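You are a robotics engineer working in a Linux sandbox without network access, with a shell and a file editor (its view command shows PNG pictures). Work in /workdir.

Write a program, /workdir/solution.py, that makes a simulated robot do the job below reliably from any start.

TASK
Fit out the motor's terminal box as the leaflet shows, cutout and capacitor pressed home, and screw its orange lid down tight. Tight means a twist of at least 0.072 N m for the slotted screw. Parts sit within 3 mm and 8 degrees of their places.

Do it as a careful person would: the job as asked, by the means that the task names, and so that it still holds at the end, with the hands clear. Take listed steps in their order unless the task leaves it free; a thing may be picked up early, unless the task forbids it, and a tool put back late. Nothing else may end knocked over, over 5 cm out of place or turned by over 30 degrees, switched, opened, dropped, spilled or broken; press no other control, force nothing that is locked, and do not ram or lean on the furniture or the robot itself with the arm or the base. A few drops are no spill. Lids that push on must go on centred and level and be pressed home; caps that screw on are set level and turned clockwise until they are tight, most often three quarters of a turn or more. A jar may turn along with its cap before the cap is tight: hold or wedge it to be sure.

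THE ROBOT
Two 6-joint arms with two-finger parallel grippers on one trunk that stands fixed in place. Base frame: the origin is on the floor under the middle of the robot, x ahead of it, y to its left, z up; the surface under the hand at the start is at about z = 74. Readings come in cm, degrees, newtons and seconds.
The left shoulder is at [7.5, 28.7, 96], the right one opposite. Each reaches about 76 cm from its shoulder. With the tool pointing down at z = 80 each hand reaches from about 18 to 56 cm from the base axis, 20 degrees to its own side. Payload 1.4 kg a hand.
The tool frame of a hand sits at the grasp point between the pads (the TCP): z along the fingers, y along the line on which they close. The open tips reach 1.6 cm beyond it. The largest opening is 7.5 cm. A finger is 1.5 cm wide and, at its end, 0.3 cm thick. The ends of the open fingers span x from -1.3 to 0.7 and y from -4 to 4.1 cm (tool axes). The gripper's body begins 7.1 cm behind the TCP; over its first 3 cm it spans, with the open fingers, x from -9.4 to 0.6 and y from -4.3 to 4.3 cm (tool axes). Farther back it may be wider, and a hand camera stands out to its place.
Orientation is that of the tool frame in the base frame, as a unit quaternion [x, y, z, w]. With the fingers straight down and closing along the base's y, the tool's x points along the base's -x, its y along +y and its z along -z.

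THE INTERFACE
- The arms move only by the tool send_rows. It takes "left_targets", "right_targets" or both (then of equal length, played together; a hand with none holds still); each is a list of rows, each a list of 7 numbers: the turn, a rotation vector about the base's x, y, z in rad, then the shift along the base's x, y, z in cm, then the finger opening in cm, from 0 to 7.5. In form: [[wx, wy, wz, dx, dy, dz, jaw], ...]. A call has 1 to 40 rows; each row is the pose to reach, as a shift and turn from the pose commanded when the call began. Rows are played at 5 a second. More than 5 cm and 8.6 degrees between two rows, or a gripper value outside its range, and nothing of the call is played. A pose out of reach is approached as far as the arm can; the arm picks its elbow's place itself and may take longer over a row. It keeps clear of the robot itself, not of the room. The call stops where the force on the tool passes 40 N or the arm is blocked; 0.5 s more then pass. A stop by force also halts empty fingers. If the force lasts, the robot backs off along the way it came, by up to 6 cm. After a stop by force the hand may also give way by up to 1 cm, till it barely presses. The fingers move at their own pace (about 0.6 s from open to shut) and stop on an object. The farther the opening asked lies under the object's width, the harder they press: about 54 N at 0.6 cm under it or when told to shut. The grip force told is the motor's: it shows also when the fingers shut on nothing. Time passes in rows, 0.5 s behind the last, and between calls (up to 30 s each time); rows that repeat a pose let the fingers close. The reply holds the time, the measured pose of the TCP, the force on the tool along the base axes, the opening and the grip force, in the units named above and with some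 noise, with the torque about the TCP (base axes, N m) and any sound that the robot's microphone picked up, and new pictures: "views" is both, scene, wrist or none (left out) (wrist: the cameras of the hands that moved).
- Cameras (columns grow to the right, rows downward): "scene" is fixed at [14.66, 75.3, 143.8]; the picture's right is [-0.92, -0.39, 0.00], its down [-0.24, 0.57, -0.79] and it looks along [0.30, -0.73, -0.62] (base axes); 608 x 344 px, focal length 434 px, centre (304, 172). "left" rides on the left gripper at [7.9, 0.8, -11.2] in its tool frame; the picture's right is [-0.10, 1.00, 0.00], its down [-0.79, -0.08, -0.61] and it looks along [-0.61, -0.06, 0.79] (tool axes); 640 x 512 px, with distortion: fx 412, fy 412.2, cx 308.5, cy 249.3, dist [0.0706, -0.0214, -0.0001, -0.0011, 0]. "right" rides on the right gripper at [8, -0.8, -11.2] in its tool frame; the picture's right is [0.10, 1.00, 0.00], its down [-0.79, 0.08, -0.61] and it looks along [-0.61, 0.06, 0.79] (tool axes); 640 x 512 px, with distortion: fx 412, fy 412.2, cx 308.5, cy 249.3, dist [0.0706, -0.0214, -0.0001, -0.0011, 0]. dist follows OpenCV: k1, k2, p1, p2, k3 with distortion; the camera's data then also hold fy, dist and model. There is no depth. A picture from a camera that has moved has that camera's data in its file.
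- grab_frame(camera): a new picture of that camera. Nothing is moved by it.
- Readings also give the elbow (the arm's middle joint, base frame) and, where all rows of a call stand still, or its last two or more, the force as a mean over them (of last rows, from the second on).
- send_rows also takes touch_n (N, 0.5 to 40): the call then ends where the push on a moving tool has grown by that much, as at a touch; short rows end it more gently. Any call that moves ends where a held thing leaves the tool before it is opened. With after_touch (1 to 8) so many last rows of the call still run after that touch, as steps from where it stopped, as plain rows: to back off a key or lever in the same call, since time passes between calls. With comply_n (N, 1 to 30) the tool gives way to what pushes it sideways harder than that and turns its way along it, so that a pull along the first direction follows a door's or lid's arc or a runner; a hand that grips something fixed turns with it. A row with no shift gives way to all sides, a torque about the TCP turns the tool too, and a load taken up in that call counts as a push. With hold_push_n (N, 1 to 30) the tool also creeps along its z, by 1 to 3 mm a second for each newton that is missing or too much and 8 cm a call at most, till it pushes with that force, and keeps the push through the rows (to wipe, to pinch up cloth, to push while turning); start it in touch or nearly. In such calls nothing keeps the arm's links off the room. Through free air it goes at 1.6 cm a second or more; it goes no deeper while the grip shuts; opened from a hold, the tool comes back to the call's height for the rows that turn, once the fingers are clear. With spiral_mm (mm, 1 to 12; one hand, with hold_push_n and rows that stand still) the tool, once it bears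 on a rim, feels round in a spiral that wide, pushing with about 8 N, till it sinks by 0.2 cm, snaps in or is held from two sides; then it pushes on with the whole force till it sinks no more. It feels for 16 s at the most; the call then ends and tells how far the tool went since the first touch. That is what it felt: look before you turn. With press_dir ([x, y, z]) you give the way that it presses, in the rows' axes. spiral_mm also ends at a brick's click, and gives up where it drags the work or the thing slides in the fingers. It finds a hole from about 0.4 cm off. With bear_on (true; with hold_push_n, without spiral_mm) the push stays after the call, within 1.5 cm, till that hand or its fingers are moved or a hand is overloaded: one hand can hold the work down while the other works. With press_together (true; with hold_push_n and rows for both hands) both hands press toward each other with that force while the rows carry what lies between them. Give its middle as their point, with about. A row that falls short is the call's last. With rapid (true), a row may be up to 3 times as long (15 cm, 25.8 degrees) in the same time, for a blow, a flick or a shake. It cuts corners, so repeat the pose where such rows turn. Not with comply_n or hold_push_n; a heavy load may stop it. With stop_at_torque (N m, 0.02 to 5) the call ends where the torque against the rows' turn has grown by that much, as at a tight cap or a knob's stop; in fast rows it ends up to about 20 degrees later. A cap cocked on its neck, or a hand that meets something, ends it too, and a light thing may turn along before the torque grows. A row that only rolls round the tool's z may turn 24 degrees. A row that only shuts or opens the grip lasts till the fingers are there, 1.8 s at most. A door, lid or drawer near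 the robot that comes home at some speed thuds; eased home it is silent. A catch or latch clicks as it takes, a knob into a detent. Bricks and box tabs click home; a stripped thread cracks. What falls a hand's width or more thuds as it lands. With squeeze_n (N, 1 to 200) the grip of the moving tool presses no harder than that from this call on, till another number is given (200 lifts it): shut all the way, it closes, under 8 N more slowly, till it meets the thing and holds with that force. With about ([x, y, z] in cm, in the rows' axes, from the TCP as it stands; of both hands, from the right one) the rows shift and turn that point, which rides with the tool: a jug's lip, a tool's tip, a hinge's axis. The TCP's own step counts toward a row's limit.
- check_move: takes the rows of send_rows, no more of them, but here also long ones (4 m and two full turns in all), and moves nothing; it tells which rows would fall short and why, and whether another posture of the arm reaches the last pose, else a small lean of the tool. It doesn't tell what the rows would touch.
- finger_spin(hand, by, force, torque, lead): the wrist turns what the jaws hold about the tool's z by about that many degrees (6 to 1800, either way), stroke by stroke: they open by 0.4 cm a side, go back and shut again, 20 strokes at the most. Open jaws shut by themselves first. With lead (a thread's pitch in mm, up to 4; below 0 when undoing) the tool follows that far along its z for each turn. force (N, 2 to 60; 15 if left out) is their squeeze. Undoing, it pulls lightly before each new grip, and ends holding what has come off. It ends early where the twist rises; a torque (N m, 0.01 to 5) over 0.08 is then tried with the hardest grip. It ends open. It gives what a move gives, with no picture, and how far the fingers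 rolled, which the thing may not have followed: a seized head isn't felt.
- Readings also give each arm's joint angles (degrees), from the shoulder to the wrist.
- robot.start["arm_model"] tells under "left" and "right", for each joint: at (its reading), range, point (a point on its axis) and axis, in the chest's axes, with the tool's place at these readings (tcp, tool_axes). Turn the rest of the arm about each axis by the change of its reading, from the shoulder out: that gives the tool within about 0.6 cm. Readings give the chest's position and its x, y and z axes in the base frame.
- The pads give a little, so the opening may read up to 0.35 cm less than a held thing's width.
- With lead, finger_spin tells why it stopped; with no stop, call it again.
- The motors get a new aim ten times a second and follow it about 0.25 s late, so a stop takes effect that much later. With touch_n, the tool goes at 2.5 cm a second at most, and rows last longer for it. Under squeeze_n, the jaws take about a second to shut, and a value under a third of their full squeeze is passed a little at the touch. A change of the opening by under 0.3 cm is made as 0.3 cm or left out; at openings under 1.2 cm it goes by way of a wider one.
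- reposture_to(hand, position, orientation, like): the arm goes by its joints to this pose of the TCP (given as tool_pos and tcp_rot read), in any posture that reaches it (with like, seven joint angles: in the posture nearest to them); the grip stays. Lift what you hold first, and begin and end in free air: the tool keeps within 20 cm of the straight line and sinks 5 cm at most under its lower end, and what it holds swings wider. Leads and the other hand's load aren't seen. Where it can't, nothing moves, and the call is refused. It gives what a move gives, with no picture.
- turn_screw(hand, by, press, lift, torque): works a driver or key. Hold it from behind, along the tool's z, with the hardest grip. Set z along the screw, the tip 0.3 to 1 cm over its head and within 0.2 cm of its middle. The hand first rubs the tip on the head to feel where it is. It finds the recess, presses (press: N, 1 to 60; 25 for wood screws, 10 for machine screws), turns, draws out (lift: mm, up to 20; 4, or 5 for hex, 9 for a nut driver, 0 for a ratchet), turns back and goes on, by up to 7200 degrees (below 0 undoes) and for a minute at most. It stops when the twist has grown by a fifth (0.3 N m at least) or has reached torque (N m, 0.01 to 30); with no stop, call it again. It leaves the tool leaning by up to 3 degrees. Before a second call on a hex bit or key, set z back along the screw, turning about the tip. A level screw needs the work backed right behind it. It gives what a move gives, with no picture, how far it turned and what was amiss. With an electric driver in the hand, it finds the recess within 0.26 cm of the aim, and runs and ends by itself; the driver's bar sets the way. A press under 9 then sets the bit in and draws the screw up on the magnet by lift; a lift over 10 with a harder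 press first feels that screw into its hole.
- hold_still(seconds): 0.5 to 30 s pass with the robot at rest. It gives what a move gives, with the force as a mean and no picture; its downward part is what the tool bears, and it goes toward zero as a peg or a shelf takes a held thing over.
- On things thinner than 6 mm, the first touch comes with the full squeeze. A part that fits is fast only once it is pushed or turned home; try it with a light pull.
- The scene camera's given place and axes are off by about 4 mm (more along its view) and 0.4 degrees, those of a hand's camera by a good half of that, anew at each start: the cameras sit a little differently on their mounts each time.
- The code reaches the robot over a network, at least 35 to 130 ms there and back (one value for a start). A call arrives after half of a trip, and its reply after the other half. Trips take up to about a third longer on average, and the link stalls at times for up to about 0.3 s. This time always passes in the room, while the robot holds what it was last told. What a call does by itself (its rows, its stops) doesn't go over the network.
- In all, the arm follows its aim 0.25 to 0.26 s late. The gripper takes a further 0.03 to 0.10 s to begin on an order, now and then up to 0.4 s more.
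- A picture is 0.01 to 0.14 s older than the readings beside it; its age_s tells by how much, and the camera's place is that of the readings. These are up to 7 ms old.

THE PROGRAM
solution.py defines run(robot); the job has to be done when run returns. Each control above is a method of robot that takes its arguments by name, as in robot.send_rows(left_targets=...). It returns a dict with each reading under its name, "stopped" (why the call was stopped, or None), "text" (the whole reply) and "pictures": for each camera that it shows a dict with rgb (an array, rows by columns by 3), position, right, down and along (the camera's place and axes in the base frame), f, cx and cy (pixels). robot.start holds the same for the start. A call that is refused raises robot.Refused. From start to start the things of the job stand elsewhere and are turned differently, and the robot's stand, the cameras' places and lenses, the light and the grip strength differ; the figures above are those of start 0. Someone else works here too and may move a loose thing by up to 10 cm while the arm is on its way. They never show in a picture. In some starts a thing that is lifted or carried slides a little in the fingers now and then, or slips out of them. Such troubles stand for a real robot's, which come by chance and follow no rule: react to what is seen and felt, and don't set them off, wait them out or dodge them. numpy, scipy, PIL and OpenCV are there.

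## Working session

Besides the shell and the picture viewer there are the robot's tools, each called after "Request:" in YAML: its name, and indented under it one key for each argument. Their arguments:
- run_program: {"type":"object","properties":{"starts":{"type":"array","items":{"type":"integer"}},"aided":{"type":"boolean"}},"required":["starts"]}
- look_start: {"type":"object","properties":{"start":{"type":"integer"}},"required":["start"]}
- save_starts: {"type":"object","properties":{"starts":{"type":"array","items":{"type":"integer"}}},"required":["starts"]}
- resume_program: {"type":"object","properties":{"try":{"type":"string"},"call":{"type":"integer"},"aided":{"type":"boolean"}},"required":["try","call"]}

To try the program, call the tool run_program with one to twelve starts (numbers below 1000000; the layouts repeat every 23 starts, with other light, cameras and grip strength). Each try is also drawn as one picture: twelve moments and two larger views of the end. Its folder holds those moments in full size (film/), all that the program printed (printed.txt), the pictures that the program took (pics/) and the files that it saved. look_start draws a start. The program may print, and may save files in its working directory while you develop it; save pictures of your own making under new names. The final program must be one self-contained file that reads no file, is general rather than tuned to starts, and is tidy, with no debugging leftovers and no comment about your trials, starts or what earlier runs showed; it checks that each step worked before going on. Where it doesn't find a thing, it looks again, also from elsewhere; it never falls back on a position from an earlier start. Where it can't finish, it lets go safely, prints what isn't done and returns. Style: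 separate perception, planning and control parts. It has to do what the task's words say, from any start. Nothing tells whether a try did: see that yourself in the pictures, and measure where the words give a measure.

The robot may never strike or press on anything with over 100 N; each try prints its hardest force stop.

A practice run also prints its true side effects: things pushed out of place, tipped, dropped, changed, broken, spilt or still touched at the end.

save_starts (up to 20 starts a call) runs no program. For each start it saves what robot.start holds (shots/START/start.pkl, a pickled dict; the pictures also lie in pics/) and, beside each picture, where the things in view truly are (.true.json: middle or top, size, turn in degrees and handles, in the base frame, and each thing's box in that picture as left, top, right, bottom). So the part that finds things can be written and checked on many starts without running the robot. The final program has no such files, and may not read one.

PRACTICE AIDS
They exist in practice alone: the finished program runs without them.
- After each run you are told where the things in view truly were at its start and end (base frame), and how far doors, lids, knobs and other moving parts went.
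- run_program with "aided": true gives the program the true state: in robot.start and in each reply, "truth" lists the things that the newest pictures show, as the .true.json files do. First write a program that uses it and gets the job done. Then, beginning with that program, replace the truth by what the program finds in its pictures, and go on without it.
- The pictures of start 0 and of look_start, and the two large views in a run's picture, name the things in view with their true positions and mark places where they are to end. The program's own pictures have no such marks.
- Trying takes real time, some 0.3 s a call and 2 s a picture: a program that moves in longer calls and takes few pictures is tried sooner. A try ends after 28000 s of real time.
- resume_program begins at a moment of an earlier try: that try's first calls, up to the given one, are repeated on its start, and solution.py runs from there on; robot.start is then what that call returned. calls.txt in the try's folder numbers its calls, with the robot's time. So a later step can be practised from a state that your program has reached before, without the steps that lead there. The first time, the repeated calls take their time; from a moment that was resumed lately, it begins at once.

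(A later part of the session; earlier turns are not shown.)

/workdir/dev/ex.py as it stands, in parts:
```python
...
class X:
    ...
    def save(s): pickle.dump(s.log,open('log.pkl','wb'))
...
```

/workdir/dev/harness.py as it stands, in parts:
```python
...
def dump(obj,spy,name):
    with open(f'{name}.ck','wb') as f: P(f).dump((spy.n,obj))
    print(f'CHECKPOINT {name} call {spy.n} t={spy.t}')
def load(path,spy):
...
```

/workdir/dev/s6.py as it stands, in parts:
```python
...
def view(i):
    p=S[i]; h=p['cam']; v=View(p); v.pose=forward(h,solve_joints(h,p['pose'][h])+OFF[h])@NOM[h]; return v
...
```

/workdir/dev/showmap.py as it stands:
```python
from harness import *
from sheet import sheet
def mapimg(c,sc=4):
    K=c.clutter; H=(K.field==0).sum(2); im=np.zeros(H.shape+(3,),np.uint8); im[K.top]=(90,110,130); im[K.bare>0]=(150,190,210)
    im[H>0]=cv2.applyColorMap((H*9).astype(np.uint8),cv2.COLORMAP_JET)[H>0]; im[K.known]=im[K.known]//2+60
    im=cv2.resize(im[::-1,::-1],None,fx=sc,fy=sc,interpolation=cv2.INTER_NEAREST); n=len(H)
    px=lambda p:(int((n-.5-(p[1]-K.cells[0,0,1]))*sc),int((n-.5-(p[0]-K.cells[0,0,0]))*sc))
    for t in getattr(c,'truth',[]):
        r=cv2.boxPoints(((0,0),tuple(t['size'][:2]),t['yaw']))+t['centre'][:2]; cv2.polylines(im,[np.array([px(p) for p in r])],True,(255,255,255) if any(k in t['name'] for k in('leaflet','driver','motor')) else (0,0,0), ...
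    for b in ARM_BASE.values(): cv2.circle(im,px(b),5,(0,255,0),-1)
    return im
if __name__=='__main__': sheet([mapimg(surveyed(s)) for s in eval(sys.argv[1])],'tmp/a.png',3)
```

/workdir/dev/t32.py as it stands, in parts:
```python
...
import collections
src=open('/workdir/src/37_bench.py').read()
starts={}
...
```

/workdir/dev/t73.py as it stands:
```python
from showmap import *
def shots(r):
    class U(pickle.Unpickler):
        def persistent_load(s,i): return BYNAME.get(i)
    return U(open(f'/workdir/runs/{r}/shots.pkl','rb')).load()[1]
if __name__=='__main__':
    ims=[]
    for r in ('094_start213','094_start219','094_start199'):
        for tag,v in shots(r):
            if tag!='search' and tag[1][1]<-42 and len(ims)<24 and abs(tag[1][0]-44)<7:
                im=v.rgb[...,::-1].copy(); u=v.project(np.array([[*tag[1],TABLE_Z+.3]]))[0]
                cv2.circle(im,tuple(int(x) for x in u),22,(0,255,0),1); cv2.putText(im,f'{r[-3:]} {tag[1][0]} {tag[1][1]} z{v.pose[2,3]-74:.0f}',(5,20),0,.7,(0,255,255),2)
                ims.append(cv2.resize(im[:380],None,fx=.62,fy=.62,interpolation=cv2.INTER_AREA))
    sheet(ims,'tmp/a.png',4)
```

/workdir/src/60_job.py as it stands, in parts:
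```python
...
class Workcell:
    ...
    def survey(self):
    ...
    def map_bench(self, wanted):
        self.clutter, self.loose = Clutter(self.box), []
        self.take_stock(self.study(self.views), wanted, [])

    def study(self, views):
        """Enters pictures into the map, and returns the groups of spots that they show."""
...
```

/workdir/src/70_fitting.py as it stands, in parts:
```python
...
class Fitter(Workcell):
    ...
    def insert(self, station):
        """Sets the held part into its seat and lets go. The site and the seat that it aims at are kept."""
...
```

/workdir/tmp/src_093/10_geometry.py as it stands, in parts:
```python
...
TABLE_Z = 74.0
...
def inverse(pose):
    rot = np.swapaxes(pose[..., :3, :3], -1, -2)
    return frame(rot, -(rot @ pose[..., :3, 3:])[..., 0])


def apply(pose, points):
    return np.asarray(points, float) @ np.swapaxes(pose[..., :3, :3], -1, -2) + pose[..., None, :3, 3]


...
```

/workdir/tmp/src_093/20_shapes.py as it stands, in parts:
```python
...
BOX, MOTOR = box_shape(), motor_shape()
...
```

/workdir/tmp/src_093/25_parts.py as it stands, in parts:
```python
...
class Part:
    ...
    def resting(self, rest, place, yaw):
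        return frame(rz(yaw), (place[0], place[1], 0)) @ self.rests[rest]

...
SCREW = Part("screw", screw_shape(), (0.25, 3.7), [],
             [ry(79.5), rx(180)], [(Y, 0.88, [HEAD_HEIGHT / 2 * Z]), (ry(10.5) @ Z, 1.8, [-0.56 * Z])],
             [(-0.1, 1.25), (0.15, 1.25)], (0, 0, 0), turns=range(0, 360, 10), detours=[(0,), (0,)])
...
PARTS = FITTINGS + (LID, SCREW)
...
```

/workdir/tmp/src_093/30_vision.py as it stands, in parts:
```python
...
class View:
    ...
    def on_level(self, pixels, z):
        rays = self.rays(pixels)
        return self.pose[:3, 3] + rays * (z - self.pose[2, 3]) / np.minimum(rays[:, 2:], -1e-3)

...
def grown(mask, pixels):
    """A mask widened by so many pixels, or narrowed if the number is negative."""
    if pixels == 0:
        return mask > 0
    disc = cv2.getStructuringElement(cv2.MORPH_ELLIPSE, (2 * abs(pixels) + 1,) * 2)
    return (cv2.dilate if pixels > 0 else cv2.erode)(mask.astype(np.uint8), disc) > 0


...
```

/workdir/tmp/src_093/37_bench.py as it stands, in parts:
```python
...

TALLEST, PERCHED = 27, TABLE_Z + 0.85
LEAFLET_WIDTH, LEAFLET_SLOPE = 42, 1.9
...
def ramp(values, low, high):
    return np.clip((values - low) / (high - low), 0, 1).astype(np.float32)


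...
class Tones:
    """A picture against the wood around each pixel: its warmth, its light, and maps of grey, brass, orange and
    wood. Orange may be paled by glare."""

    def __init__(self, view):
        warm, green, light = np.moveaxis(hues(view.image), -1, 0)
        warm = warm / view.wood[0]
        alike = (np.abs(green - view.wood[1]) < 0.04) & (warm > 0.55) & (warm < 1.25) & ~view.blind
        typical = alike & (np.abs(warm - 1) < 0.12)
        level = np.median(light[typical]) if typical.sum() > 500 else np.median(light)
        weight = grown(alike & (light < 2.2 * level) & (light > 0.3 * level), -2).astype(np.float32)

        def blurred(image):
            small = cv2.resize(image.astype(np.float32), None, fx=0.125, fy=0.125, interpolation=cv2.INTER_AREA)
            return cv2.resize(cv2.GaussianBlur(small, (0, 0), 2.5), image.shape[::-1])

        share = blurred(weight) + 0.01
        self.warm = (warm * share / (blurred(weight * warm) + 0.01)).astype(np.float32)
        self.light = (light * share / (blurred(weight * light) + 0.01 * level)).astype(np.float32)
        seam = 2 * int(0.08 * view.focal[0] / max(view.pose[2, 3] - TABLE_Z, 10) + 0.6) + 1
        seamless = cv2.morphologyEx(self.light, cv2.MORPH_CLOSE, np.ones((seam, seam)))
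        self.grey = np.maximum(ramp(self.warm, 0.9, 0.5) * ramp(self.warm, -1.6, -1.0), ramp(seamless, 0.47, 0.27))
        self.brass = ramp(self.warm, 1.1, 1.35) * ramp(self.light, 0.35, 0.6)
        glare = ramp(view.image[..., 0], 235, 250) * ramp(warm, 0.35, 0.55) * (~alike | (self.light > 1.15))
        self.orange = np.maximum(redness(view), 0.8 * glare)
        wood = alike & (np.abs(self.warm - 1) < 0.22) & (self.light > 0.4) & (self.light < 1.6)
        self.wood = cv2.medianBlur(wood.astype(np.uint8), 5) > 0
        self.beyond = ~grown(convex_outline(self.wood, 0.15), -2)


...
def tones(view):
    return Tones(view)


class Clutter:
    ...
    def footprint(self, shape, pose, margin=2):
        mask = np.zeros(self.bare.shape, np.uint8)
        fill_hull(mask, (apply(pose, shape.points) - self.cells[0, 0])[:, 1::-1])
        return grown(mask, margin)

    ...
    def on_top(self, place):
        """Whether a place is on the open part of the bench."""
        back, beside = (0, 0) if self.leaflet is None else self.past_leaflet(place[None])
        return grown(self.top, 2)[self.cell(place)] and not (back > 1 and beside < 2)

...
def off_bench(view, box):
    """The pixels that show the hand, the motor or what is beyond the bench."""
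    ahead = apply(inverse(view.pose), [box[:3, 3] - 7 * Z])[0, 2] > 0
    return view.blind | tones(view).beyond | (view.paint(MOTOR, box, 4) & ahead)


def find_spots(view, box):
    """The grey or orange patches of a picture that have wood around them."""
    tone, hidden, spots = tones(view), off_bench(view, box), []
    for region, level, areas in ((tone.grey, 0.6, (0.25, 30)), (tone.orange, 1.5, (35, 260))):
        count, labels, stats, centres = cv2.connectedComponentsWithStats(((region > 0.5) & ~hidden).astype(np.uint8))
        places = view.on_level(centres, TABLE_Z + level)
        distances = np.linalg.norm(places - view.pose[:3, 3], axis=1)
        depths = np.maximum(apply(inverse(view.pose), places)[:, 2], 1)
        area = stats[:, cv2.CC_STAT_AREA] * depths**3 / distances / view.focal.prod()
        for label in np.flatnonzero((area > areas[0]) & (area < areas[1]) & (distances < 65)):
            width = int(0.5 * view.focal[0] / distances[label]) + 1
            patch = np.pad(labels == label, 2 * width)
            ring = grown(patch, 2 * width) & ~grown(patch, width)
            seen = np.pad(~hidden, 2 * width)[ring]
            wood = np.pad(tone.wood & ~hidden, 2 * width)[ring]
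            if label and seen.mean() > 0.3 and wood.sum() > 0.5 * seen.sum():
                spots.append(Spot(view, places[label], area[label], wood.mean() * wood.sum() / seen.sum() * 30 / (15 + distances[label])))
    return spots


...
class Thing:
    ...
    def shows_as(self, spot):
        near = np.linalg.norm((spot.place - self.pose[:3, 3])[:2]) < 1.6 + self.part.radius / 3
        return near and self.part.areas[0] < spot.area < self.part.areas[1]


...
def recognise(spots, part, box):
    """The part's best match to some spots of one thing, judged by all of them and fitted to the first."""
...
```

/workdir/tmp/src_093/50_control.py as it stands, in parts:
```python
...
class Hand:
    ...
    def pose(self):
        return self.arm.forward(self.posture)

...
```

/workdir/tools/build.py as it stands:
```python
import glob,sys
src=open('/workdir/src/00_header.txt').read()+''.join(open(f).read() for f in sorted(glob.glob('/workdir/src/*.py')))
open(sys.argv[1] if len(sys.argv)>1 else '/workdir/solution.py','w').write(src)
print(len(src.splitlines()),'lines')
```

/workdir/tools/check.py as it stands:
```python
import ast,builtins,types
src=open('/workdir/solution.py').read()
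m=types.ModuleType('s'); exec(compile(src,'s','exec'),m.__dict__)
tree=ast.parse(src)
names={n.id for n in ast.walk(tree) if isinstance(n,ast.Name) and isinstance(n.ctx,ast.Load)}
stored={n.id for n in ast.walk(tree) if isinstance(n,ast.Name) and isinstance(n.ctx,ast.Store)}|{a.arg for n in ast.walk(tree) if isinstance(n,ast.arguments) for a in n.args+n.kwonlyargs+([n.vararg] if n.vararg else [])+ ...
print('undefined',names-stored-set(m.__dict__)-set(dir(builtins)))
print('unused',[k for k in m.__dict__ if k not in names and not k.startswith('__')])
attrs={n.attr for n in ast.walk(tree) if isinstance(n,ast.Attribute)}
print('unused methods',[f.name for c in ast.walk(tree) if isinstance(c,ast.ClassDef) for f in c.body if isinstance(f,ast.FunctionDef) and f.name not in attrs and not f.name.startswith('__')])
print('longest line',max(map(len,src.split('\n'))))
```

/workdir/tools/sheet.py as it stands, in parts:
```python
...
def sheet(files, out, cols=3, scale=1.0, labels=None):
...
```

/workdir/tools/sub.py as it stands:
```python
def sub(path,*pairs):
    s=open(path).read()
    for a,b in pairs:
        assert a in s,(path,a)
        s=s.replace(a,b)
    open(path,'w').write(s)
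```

View /workdir/tmp/a.png

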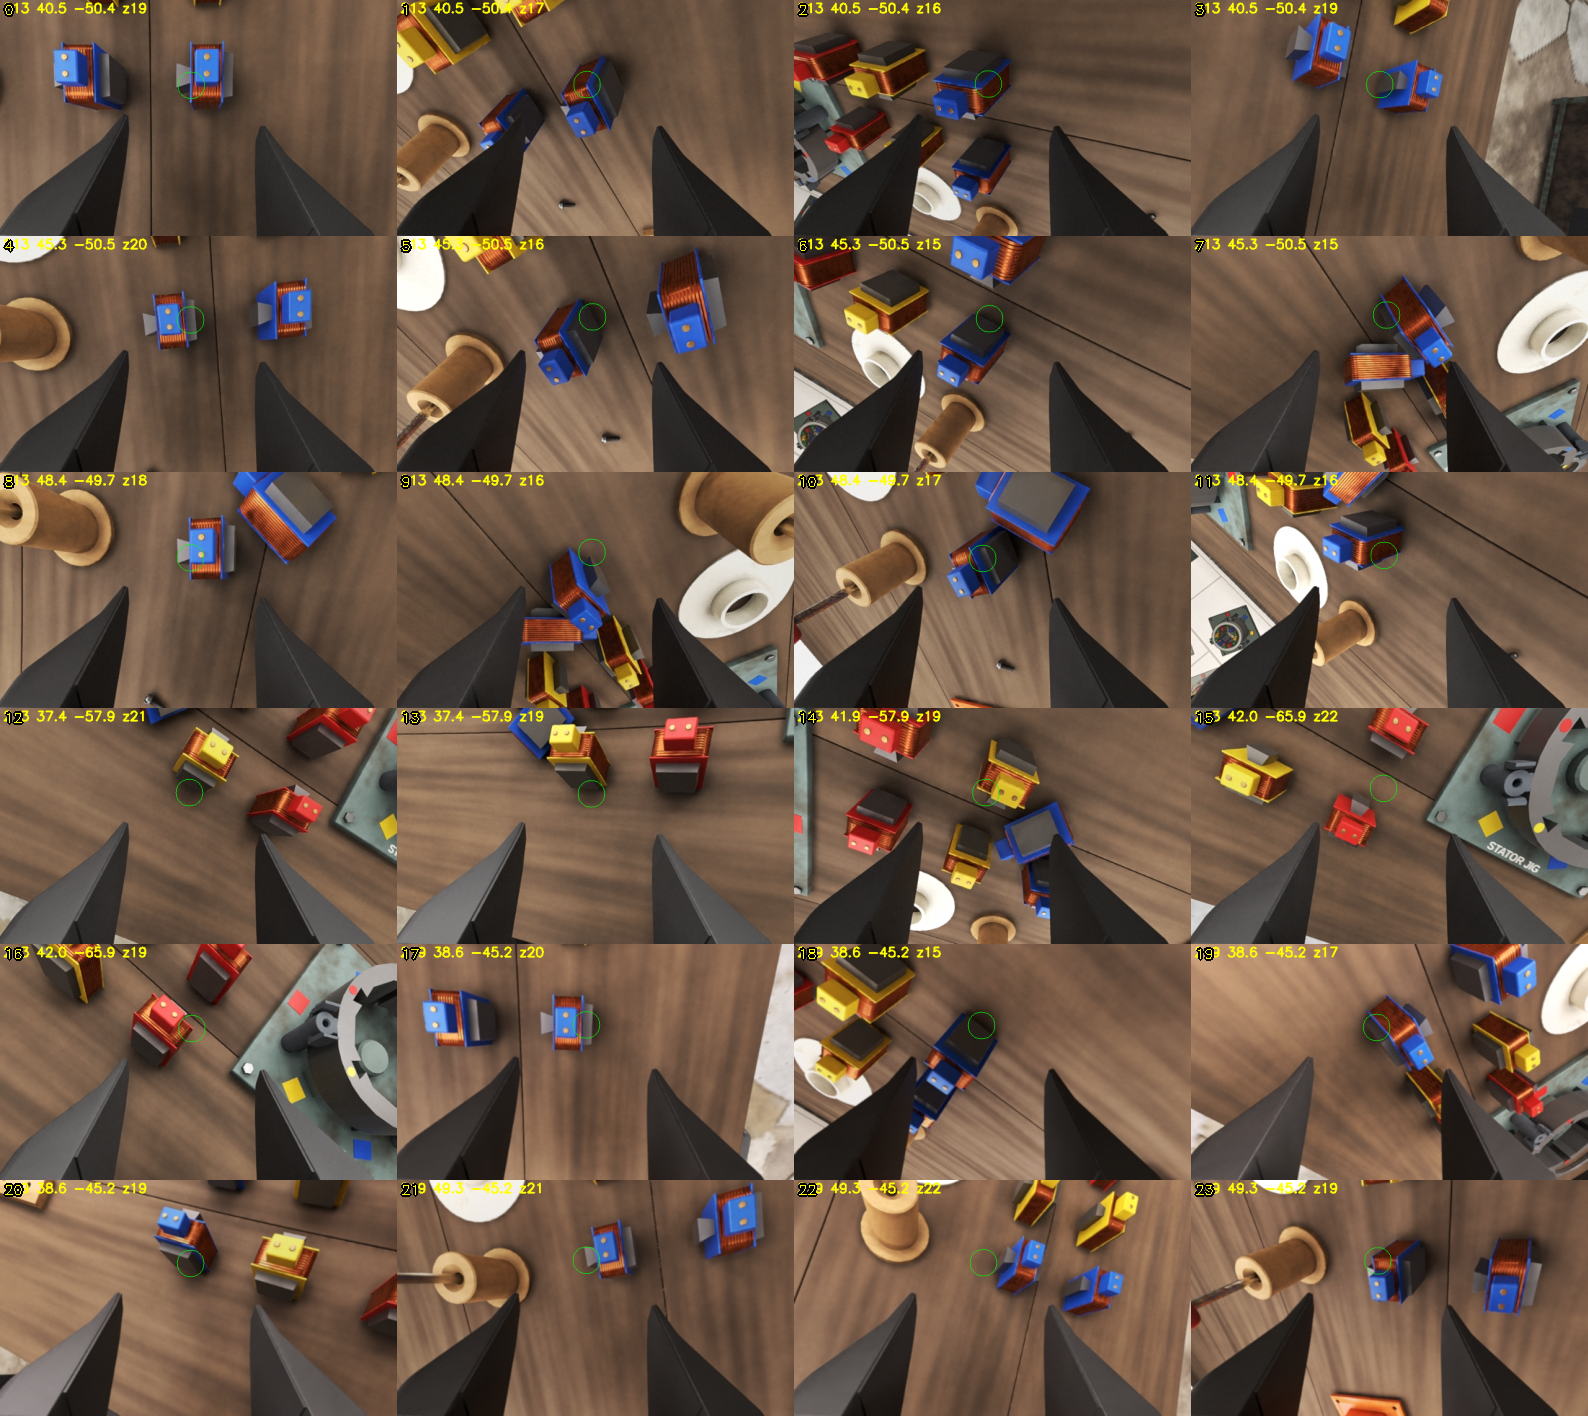

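```bash
cd /workdir; cat > dev/t74.py <<'E'
from t73 import *
import sys,collections
def feats(view,box):
    tone,hidden,out=tones(view),off_bench(view,box),[]
    count,labels,stats,centres=cv2.connectedComponentsWithStats(((tone.grey>0.5)&~hidden).astype(np.uint8))
    places=view.on_level(centres,TABLE_Z+.6); dist=np.linalg.norm(places-view.pose[:3,3],axis=1); depths=np.maximum(apply(inverse(view.pose),places)[:,2],1)
    area=stats[:,4]*depths**3/dist/view.focal.prod()
    gaudy=cv2.medianBlur(((np.abs(tone.warm-.5)>1.3)&~hidden).astype(np.uint8),3)>0
    for l in np.flatnonzero((area>.25)&(area<30)&(dist<65)):
        w=int(.5*view.focal[0]/dist[l])+1; patch=np.pad(labels==l,2*w); wide=grown(patch,2*w); ring=wide&~grown(patch,w)
        seen=np.pad(~hidden,2*w)[ring]; wood=np.pad(tone.wood&~hidden,2*w)[ring]
        if l and seen.mean()>.3 and wood.sum()>.5*seen.sum():
            out.append((places[l],area[l],wood.sum()/seen.sum(),np.pad(gaudy,2*w)[ring].sum()/seen.sum(),dist[l]))
    return out
cks={}
for p in sorted(glob.glob('/workdir/runs/*/survey.ck')):
    n=int(p.split('start')[1].split('/')[0])
    if int(p.split('/')[-2][:3])>=85: cks[(n%23,'094' in p and n)]=p
rows=[];lows=[]
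for key,p in list(cks.items())[int(sys.argv[1])::2]:
    try: c=load(p,None)
    except Exception as e: print(p,e); continue
    r=p.split('/')[-2]; views=list(c.views)+([v for t,v in shots(r)] if r.startswith('094') else [])
    T=[(t['name'],np.array(t['centre'])) for t in c.truth]
    for v in views:
        for place,area,wood,g,d in feats(v,c.box):
            if not c.clutter.on_top(place): continue
            name,ce=min(T,key=lambda t:np.linalg.norm(t[1][:2]-place[:2])); dd=np.linalg.norm(ce[:2]-place[:2])
            kind='screw' if 'slotted' in name and dd<1.6 else 'part' if any(k in name for k in('block','grommet','cutout','capac')) and dd<2.5 else 'pole' if 'pole' in name and dd<7 else 'other'
            rows.append((kind,area,wood,g,d,r,tuple(place[:2].round())))
    K=c.clutter; low=np.where(K.free.any(0),K.free.argmax(0),27)
    for name,ce in T:
        if 'slotted' in name:
            m=K.footprint(SCREW.shape,SCREW.resting(0,ce,0))&~K.explained[MOTOR]
            lows.append((r,tuple(ce[:2]),int(low[m].max()) if m.any() else 0,int((low[m]>4).sum())))
pickle.dump((rows,lows),open(f'/workdir/tmp/f{sys.argv[1]}.pkl','wb'))
E
time (python dev/t74.py 0 & python dev/t74.py 1; wait); python - <<'E'
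import pickle,numpy as np
rows=[];lows=[]
for k in (0,1):
    a,b=pickle.load(open(f'/workdir/tmp/f{k}.pkl','rb')); rows+=a; lows+=b
for kind in ('screw','part','pole','other'):
    for nm,lo,hi in (('small',0,3.7),('big',3.7,30)):
        R=np.array([r[1:5] for r in rows if r[0]==kind and lo<r[1]<=hi]).reshape(-1,4)
        print(kind,nm,len(R),'gaudy',np.histogram(R[:,2],[0,.002,.01,.02,.04,.07,.1,.2,1])[0],'wood',np.histogram(R[:,1],[.5,.6,.7,.8,.9,1.01])[0])
print([(r[5][4:],r[6],round(r[3],2)) for r in rows if r[0]=='screw' and r[3]>.02])
print([(r[5][4:],r[6],round(r[1],1),round(r[2],2),round(r[4])) for r in rows if r[0]=='pole' and r[3]<.02][:40])
print(np.bincount([l[2] for l in set(lows)])); print([l for l in set(lows) if l[2]>4])
E
```

```text
screw small 783 gaudy [778   1   1   0   2   0   0   1] wood [  1   0   4   3 775]
screw big 0 gaudy [0 0 0 0 0 0 0 0] wood [0 0 0 0 0]
part small 161 gaudy [160   0   0   1   0   0   0   0] wood [  1   1   0   1 158]
part big 659 gaudy [649   3   1   3   2   1   0   0] wood [  0   1   8   9 641]
pole small 498 gaudy [ 23   1   1   0   4   3  36 430] wood [344  93  28   9  24]
pole big 234 gaudy [  3   4  13   7  16  16  67 108] wood [43 36 71 33 51]
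other small 249 gaudy [185   2   3   9   7   4  23  16] wood [ 36  22  23  20 148]
other big 195 gaudy [134   8   4   4   7   3   4  31] wood [ 24  18  13  11 129]
[('start202', (np.float64(34.0), np.float64(3.0)), np.float64(0.36)), ('start206', (np.float64(28.0), np.float64(-38.0)), np.float64(0.04)), ('start206', (np.float64(28.0), np.float64(-38.0)), np.float64(0.06))]
[('start207', (np.float64(46.0), np.float64(-35.0)), np.float64(3.8), np.float64(1.0), 41), ('start186', (np.float64(52.0), np.float64(11.0)), np.float64(3.5), np.float64(1.0), 53), ('start186', (np.float64(59.0), np.float64(15.0)), np.float64(8.9), np.float64(0.98), 47), ('start188', (np.float64(39.0), np.float64(-46.0)), np.float64(5.8), np.float64(0.99), 51), ('start194', (np.float64(48.0), np.float64(-43.0)), np.float64(0.3), np.float64(1.0), 62), ('start194', (np.float64(47.0), np.float64(-46.0)), np.float64(12.1), np.float64(0.97), 41), ('start194', (np.float64(47.0), np.float64(-46.0)), np.float64(10.5), np.float64(0.98), 50), ('start194', (np.float64(40.0), np.float64(-46.0)), np.float64(8.3), np.float64(0.98), 48), ('start196', (np.float64(48.0), np.float64(-44.0)), np.float64(0.7), np.float64(0.93), 62), ('start196', (np.float64(47.0), np.float64(-45.0)), np.float64(8.8), np.float64(0.98), 50), ('start196', (np.float64(40.0), np.float64(-45.0)), np.float64(7.6), np.float64(0.97), 49), ('start198', (np.float64(8.0), np.float64(-59.0)), np.float64(9.9), np.float64(0.98), 46), ('start200', (np.float64(8.0), np.float64(-57.0)), np.float64(1.1), np.float64(1.0), 49), ('start202', (np.float64(46.0), np.float64(-22.0)), np.float64(0.5), np.float64(1.0), 49), ('start206', (np.float64(7.0), np.float64(-65.0)), np.float64(4.4), np.float64(0.97), 42), ('start203', (np.float64(53.0), np.float64(-39.0)),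 np.float64(0.5), np.float64(1.0), 46), ('start203', (np.float64(52.0), np.float64(-41.0)), np.float64(11.4), np.float64(0.93), 58), ('start203', (np.float64(52.0), np.float64(-40.0)), np.float64(7.9), np.float64(0.99), 47), ('start219', (np.float64(48.0), np.float64(-43.0)), np.float64(0.3), np.float64(1.0), 62), ('start219', (np.float64(38.0), np.float64(-58.0)), np.float64(0.4), np.float64(0.84), 61), ('start219', (np.float64(45.0), np.float64(-46.0)), np.float64(1.6), np.float64(1.0), 24), ('start219', (np.float64(44.0), np.float64(-45.0)), np.float64(15.6), np.float64(0.99), 29), ('start219', (np.float64(42.0), np.float64(-65.0)), np.float64(0.5), np.float64(1.0), 38), ('start219', (np.float64(45.0), np.float64(-46.0)), np.float64(3.7), np.float64(1.0), 21), ('start189', (np.float64(17.0), np.float64(-58.0)), np.float64(0.4), np.float64(0.95), 46), ('start191', (np.float64(48.0), np.float64(-26.0)), np.float64(11.3), np.float64(0.94), 54), ('start191', (np.float64(40.0), np.float64(-26.0)), np.float64(9.7), np.float64(1.0), 51), ('start193', (np.float64(47.0), np.float64(-51.0)), np.float64(9.3), np.float64(0.98), 50), ('start193', (np.float64(40.0), np.float64(-51.0)), np.float64(8.1), np.float64(0.98), 49), ('start193', (np.float64(40.0), np.float64(-51.0)), np.float64(8.9), np.float64(0.97), 51), ('start195', (np.float64(-6.0), np.float64(-65.0)), np.float64(0.4), np.float64(1.0), 44), ('start199', (np.float64(48.0), np.float64(-45.0)), np.float64(1.4), np.float64(1.0), 63), ('start201', (np.float64(48.0), np.float64(-45.0)), np.float64(10.6), np.float64(0.99), 50), ('start203', (np.float64(53.0), np.float64(-39.0)), np.float64(0.4), np.float64(1.0), 46), ('start199', (np.float64(48.0), np.float64(-45.0)), np.float64(1.3), np.float64(1.0), 63), ('start199', (np.float64(44.0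), np.float64(-51.0)), np.float64(0.8), np.float64(1.0), 30), ('start199', (np.float64(44.0), np.float64(-42.0)), np.float64(1.2), np.float64(1.0), 28), ('start199', (np.float64(41.0), np.float64(-45.0)), np.float64(2.7), np.float64(0.98), 39), ('start199', (np.float64(39.0), np.float64(-47.0)), np.float64(1.2), np.float64(1.0), 18), ('start199', (np.float64(42.0), np.float64(-66.0)), np.float64(1.1), np.float64(1.0), 21)]
[ 1  0 34 44 19  1  2  3  0  0  0  1  0  0  0  0  0  0  0  0  0  0  0  0
  0  1  0  2]
[('087_start186', (np.float64(18.5), np.float64(34.1)), 25, 1), ('091_start200', (np.float64(45.9), np.float64(-40.5)), 7, 2), ('091_start208', (np.float64(30.1), np.float64(-29.0)), 5, 1), ('091_start202', (np.float64(23.3), np.float64(4.0)), 27, 7), ('091_start200', (np.float64(26.9), np.float64(-46.3)), 11, 2), ('091_start200', (np.float64(48.3), np.float64(-43.4)), 6, 1), ('091_start202', (np.float64(32.6), np.float64(3.8)), 6, 2), ('091_start201', (np.float64(37.0), np.float64(-22.4)), 7, 2), ('087_start195', (np.float64(17.1), np.float64(-36.5)), 27, 13), ('091_start206', (np.float64(28.6), np.float64(-38.2)), 7, 9)]
real	0m20.676s
user	0m38.579s
sys	0m1.264s
```

```bash
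cd /workdir; python - <<'E'
import sys; sys.path.insert(0,'tools')
from sub import sub
sub('src/37_bench.py',
('''    """A picture against the wood around each pixel: its warmth, its light, and maps of grey, brass, orange and
    wood. Orange may be paled by glare."""''','''    """A picture against the wood around each pixel: its warmth, its light, and maps of grey, brass, orange, any
    strong colour and wood. Orange may be paled by glare."""'''),
('''        glare = ramp(view''','''        self.gaudy = cv2.medianBlur((np.abs(self.warm - 0.5) > 1.3).astype(np.uint8), 3) > 0
        glare = ramp(view'''),
('''def find_spots(view, box):
    """The grey or orange patches of a picture that have wood around them."""
''','''def find_spots(view, box):
    """The grey or orange patches of a picture that have wood around them. A grey one that is bluish or borders on
    strong colours is a piece of something else."""
'''),
('''            wood = np.pad(tone.wood & ~hidden, 2 * width)[ring]
            if label and seen.mean() > 0.3 and wood.sum() > 0.5 * seen.sum():
''','''            wood, gaudy = (np.pad(kind & ~hidden, 2 * width)[ring] for kind in (tone.wood, tone.gaudy))
            foreign = region is tone.grey and (gaudy.sum() > 0.07 * seen.sum() or np.mean(tone.warm[labels == label] < -0.8) > BLUE)
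            if label and seen.mean() > 0.3 and wood.sum() > 0.5 * seen.sum() and not foreign:
'''),
('TALLEST, PERCHED = 27, TABLE_Z + 0.85','TALLEST, PERCHED, BLUE = 27, TABLE_Z + 0.85, 0.1'))
sub('dev/t74.py',('''np.pad(gaudy,2*w)[ring].sum()/seen.sum(),dist[l]))''','''np.pad(gaudy,2*w)[ring].sum()/seen.sum(),np.mean(tone.warm[labels==l]<-.8)))'''))
E
time (python dev/t74.py 0 & python dev/t74.py 1; wait); python - <<'E'
import pickle,numpy as np
rows=[]
for k in (0,1): rows+=pickle.load(open(f'/workdir/tmp/f{k}.pkl','rb'))[0]
for kind in ('screw','part','pole','other'):
    for nm,lo,hi in (('small',0,3.7),('big',3.7,30)):
        R=np.array([r[1:5] for r in rows if r[0]==kind and lo<r[1]<=hi and r[3]<=.07]).reshape(-1,4)
        print(kind,nm,len(R),'blue',np.histogram(R[:,3],[0,.002,.01,.02,.04,.07,.1,.2,.4,1.01])[0])
print([(r[5][4:],[int(x) for x in r[6]],round(float(r[1]),1),round(float(r[4]),2)) for r in rows if r[0]=='pole' and r[3]<=.07 and r[4]<.1])
print([(r[0],r[5][4:],[int(x) for x in r[6]],round(float(r[1]),1),round(float(r[4]),2)) for r in rows if r[0] in('screw','part') and r[4]>.04])
E
```

```text
screw small 782 blue [782   0   0   0   0   0   0   0   0]
screw big 0 blue [0 0 0 0 0 0 0 0 0]
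part small 161 blue [159   1   0   0   0   0   1   0   0]
part big 658 blue [650   3   0   1   1   1   2   0   0]
pole small 29 blue [14  0  1  2  3  3  6  0  0]
pole big 43 blue [ 0  0  0  1  1  6 33  1  1]
other small 206 blue [189   1   1   1   1   3   7   3   0]
other big 157 blue [151   3   0   1   0   0   1   1   0]
[('start207', [46, -35], 3.8, 0.09), ('start186', [52, 11], 3.5, 0.05), ('start194', [48, -43], 0.3, 0.0), ('start196', [48, -44], 0.7, 0.0), ('start200', [8, -57], 1.1, 0.1), ('start202', [46, -22], 0.5, 0.03), ('start206', [7, -65], 4.4, 0.07), ('start203', [45, -40], 6.8, 0.1), ('start203', [46, -39], 13.1, 0.08), ('start203', [45, -39], 10.5, 0.08), ('start203', [53, -39], 12.4, 0.07), ('start219', [48, -43], 0.3, 0.0), ('start219', [38, -58], 0.4, 0.0), ('start219', [38, -60], 0.3, 0.0), ('start219', [45, -46], 1.6, 0.1), ('start219', [42, -65], 0.5, 0.0), ('start195', [9, -60], 4.5, 0.04), ('start195', [-6, -65], 0.4, 0.0), ('start203', [53, -39], 0.4, 0.02), ('start199', [48, -45], 1.3, 0.06), ('start199', [44, -51], 0.8, 0.0), ('start199', [44, -42], 1.2, 0.0), ('start199', [39, -47], 1.2, 0.06), ('start199', [42, -66], 1.1, 0.0), ('start199', [41, -45], 1.1, 0.02), ('start199', [45, -47], 0.3, 0.09), ('start199', [48, -57], 1.3, 0.0), ('start213', [43, -58], 0.3, 0.0), ('start213', [46, -58], 0.4, 0.0), ('start213', [42, -70], 0.5, 0.0), ('start213', [43, -53], 10.5, 0.09)]
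[('part', 'start202', [35, 32], 5.9, 0.1), ('part', 'start202', [35, 32], 6.0, 0.14), ('part', 'start202', [35, 31], 1.7, 0.14), ('part', 'start202', [35, 32], 5.5, 0.08), ('part', 'start202', [35, 33], 5.4, 0.05)]
real	0m19.219s
user	0m35.600s
sys	0m0.676s
```

```bash
cd /workdir; python - <<'E'
import sys; sys.path.insert(0,'tools')
from sub import sub
sub('src/37_bench.py',
('''            foreign = region is tone.grey and (gaudy.sum() > 0.07 * seen.sum() or np.mean(tone.warm[labels == label] < -0.8) > BLUE)
''','''            bluish = area[label] < SCREW.areas[1] and np.mean(tone.warm[labels == label] < -0.8) > 0.015
            foreign = bluish or region is tone.grey and gaudy.sum() > 0.07 * seen.sum()
'''),
('''A grey one that is bluish or borders on
    strong colours is a piece of something else."""''','''A grey one that borders on strong colours,
    or is small and bluish, is a piece of something else."""'''),
('TALLEST, PERCHED, BLUE = 27, TABLE_Z + 0.85, 0.1','TALLEST, PERCHED = 27, TABLE_Z + 0.85'))
E
cat > dev/t75.py <<'E'
from t73 import *
import sys
ims=[]
for r in [('094_start213','094_start203'),('094_start219','094_start199')][int(sys.argv[1])]:
    c=load(f'/workdir/runs/{r}/survey.ck',None); T=[np.array(t['centre'][:2]) for t in c.truth if 'slotted' in t['name']]
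    c.map_bench(list(PARTS)+[SCREW]*3)
    print(r,'survey',[(t.part.name[-5:],t.pose[:2,3].round().tolist(),round(float(t.score),2)) for t in c.loose])
    def cands(views):
        out=[]
        for g in c.study(views):
            if g[0].clearness>.17 and g[0].area<3.7 and min(np.linalg.norm(t-g[0].place[:2]) for t in T)>2 and not any(t.shows_as(g[0]) for t in c.loose):
                t=recognise(g[:4],SCREW,c.box); s=min(1,2*sum(x.clearness for x in g))**.5*t.score
                if s>.45: out.append((g[0].place[:2].round(1).tolist(),round(float(s),2),len(g)))
        return out
    print('  survey impostors',cands(c.views))
    for k,(tag,v) in enumerate(shots(r)):
        o=cands([v])
        if o: print('  ',k,tag,o)
    ims.append(mapimg(c,5))
sheet(ims,f'/workdir/tmp/a{sys.argv[1]}.png',2)
E
time (python dev/t75.py 0 > tmp/o0 & python dev/t75.py 1 > tmp/o1; wait); cat tmp/o0 tmp/o1; python -c "
from PIL import Image
a,b=Image.open('tmp/a0.png'),Image.open('tmp/a1.png'); o=Image.new('RGB',(a.width,a.height*2)); o.paste(a,(0,0)); o.paste(b,(0,a.height)); o.save('tmp/a.png')"
```

```text
094_start213 survey [('screw', [40.0, 2.0], 0.76), ('block', [38.0, -11.0], 1.0), ('ommet', [33.0, 11.0], 1.03), ('screw', [50.0, -39.0], 0.78), ('screw', [36.0, -24.0], 0.8), ('screw', [65.0, -5.0], 0.61), ('citor', [45.0, 15.0], 1.13), ('lid', [54.0, -25.0], 0.92), ('utout', [55.0, 28.0], 0.93)]
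  survey impostors []
   0 ('inspect', (np.float64(40.1), np.float64(2.2))) [([39.0, -10.3], 0.51, 1), ([24.8, 9.7], 0.48, 1)]
   12 ('inspect', (np.float64(45.3), np.float64(-50.5))) [([55.5, -55.7], 0.56, 1)]
   23 ('inspect', (np.float64(37.4), np.float64(-57.9))) [([41.7, -70.4], 0.46, 1)]
   24 search [([59.9, -71.7], 0.48, 1)]
094_start203 survey [('ommet', [44.0, -4.0], 1.04), ('screw', [44.0, 14.0], 0.79), ('block', [35.0, 8.0], 0.97), ('screw', [39.0, -5.0], 0.82), ('citor', [52.0, 32.0], 1.04), ('screw', [38.0, -9.0], 0.8), ('screw', [50.0, -28.0], 0.81), ('lid', [65.0, -18.0], 1.05), ('utout', [46.0, 40.0], 1.0)]
  survey impostors []
094_start219 survey [('utout', [48.0, 15.0], 0.99), ('screw', [36.0, -2.0], 0.75), ('screw', [39.0, -6.0], 0.8), ('screw', [33.0, -5.0], 0.83), ('block', [60.0, 15.0], 0.88), ('ommet', [33.0, 21.0], 1.0), ('lid', [53.0, -22.0], 1.03), ('screw', [65.0, -29.0], 0.68), ('citor', [33.0, 7.0], 1.11)]
  survey impostors []
   8 ('inspect', (np.float64(49.3), np.float64(-45.2))) [([57.0, -51.0], 0.55, 1)]
   11 ('inspect', (np.float64(42.8), np.float64(-46.6))) [([55.2, -50.7], 0.58, 1)]
   24 ('inspect', (np.float64(40.8), np.float64(-52.7))) [([52.8, -53.1], 0.67, 1)]
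094_start199 survey [('screw', [40.0, -3.0], 0.81), ('screw', [38.0, -9.0], 0.83), ('block', [38.0, 4.0], 1.01), ('utout', [45.0, 32.0], 0.98), ('screw', [30.0, -3.0], 0.78), ('screw', [38.0, 17.0], 0.86), ('lid', [48.0, -31.0], 1.03), ('ommet', [36.0, -22.0], 1.0), ('citor', [48.0, 24.0], 0.97)]
  survey impostors []
   3 ('inspect', (np.float64(45.7), np.float64(-45.9))) [([70.0, -53.7], 0.5, 1)]
   5 search [([34.9, -22.9], 0.48, 1), ([70.6, -53.5], 0.48, 1)]
   15 ('inspect', (np.float64(38.0), np.float64(-52.2))) [([42.0, -65.6], 0.59, 1), ([37.1, -11.4], 0.8, 1)]
   21 search [([59.5, -65.3], 0.48, 1)]
   22 ('inspect', (np.float64(59.6), np.float64(-64.7))) [([47.8, -57.1], 0.55, 1)]
real	0m29.487s
user	0m56.885s
sys	0m0.853s
```

View /workdir/tmp/a.png

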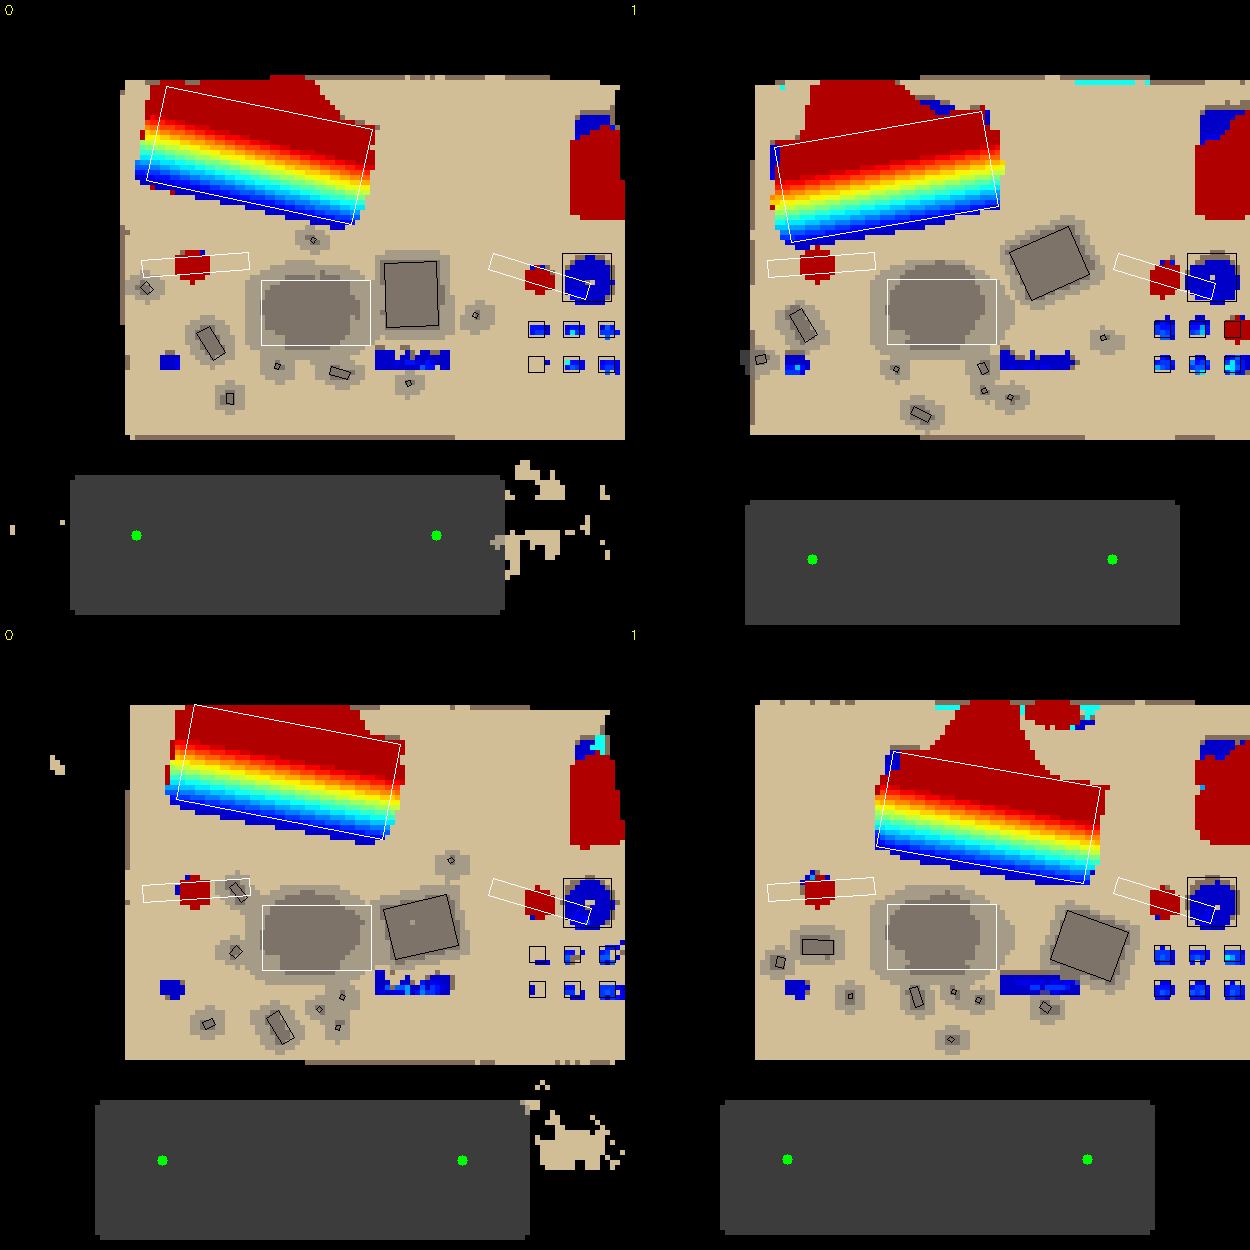

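```bash
cd /workdir && python tools/check.py; python tools/build.py; cp solution.py tmp/built_095.py; wc -l solution.py; python -c "import ast;ast.parse(open('solution.py').read())"; diff <(cat tmp/built_093.py) solution.py | head -300
```

```text
undefined set()
unused []
unused methods []
longest line 138
3344 lines
3344 solution.py
906,907c906,907
<     """A picture against the wood around each pixel: its warmth, its light, and maps of grey, brass, orange and
<     wood. Orange may be paled by glare."""
---
>     """A picture against the wood around each pixel: its warmth, its light, and maps of grey, brass, orange, any
>     strong colour and wood. Orange may be paled by glare."""
927a928
>         self.gaudy = cv2.medianBlur((np.abs(self.warm - 0.5) > 1.3).astype(np.uint8), 3) > 0
1042c1043,1044
<     """The grey or orange patches of a picture that have wood around them."""
---
>     """The grey or orange patches of a picture that have wood around them. A grey one that borders on strong colours,
>     or is small and bluish, is a piece of something else."""
1055,1056c1057,1060
<             wood = np.pad(tone.wood & ~hidden, 2 * width)[ring]
<             if label and seen.mean() > 0.3 and wood.sum() > 0.5 * seen.sum():
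---
>             wood, gaudy = (np.pad(kind & ~hidden, 2 * width)[ring] for kind in (tone.wood, tone.gaudy))
>             bluish = area[label] < SCREW.areas[1] and np.mean(tone.warm[labels == label] < -0.8) > 0.015
>             foreign = bluish or region is tone.grey and gaudy.sum() > 0.07 * seen.sum()
>             if label and seen.mean() > 0.3 and wood.sum() > 0.5 * seen.sum() and not foreign:
2037a2042,2060
> class HeadAim:
>     """Guesses at how far beyond its seeming place, seen from the hand's camera, a screw's head is best gripped.
>     Each grip that holds or slips makes some of them less likely."""
> 
>     places = np.linspace(-0.45, 0.45, 31)
> 
>     def __init__(self):
>         self.best = -0.03
>         self.weights = 0.02 + np.exp(-0.5 * ((self.places - self.best) / 0.12) ** 2)
> 
>     def chances(self, place):
>         return 0.03 + 0.8 * np.exp(-(((self.places - place) / 0.22) ** 2))
> 
>     def note(self, place, held):
>         self.weights = self.weights * (self.chances(place) if held else 1 - self.chances(place))
>         self.weights /= self.weights.sum()
>         self.best = max(self.places, key=lambda aim: self.weights @ self.chances(aim))
> 
> 
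2228c2251
< TIGHT_TORQUE, STROKE_PRESS, FIRM_PRESS = 0.075, 0.25, 0.55
---
> TIGHT_TORQUE, STROKE_PRESS, FIRM_PRESS, HARDEST_STROKE = 0.075, 0.25, 0.55, 0.95
2763a2787
>         self.aim, self.ahead = HeadAim(), unit((site.pose @ tools[0])[:3, 0] * (-1, -1, 0))
2771c2795,2802
<         return (apply(self.hand.pose, [TIP_Z * Z]) - apply(self.site.pose @ self.tools[0], [TIP_Z * Z]))[0]
---
>         tips = apply(self.hand.pose, [TIP_Z * Z]) - apply(self.site.pose @ self.tools[0], [TIP_Z * Z])
>         return tips[0] - self.aim.best * self.ahead
> 
>     def learn(self, miss, held):
>         """Shifts the strokes by what a grip with this miss has told about where the head is."""
>         before = self.aim.best
>         self.aim.note(before + miss @ self.ahead, held)
>         self.commands[:, :3, 3] += (self.aim.best - before) * self.ahead
2774c2805,2806
<         """Comes down around the head and shuts the fingers on it; the camera checks the first landings."""
---
>         """Comes down around the head and shuts the fingers on it; the camera checks the first landings. Returns
>         the miss of the one that took."""
2776c2808
<         for count in range(8):
---
>         for count in range(12):
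2784c2816
<                 if np.linalg.norm(miss[:2]) > 0.2 + 0.02 * count:
---
>                 if np.linalg.norm(miss[:2]) > 0.2 - 0.04 * self.seated + 0.02 * count:
2788c2820,2822
<             hand.set_jaw(0)
---
>             miss = self.miss()
>             with contextlib.suppress(Stopped):
>                 hand.set_jaw(0)
2790,2791c2824
<                 return
<             self.sure = 0
---
>                 return miss
2792a2826,2827
>             self.learn(miss, False)
>             self.sure, self.press = 0, min(self.depth() + 0.12, HARDEST_STROKE)
2797,2799c2832,2836
<         if self.hand.opening < 0.6:
<             self.hand.follow([self.hand.arm.solve(shift(z=STROKE_LIFT) @ self.commands[step])] * 3)
<         self.hand.set_jaw(STROKE_OPENING)
---
>         with contextlib.suppress(Stopped):
>             if self.hand.opening < 0.6:
>                 self.hand.follow([self.hand.arm.solve(shift(z=STROKE_LIFT) @ self.commands[step])] * 3)
>         with contextlib.suppress(Stopped):
>             self.hand.set_jaw(STROKE_OPENING)
2805,2806c2842
<         hand, resisted = self.hand, False
<         self.take_hold()
---
>         hand, resisted, miss = self.hand, False, self.take_hold()
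2823a2860,2861
>         if resisted or not held:
>             self.learn(miss, held)
```

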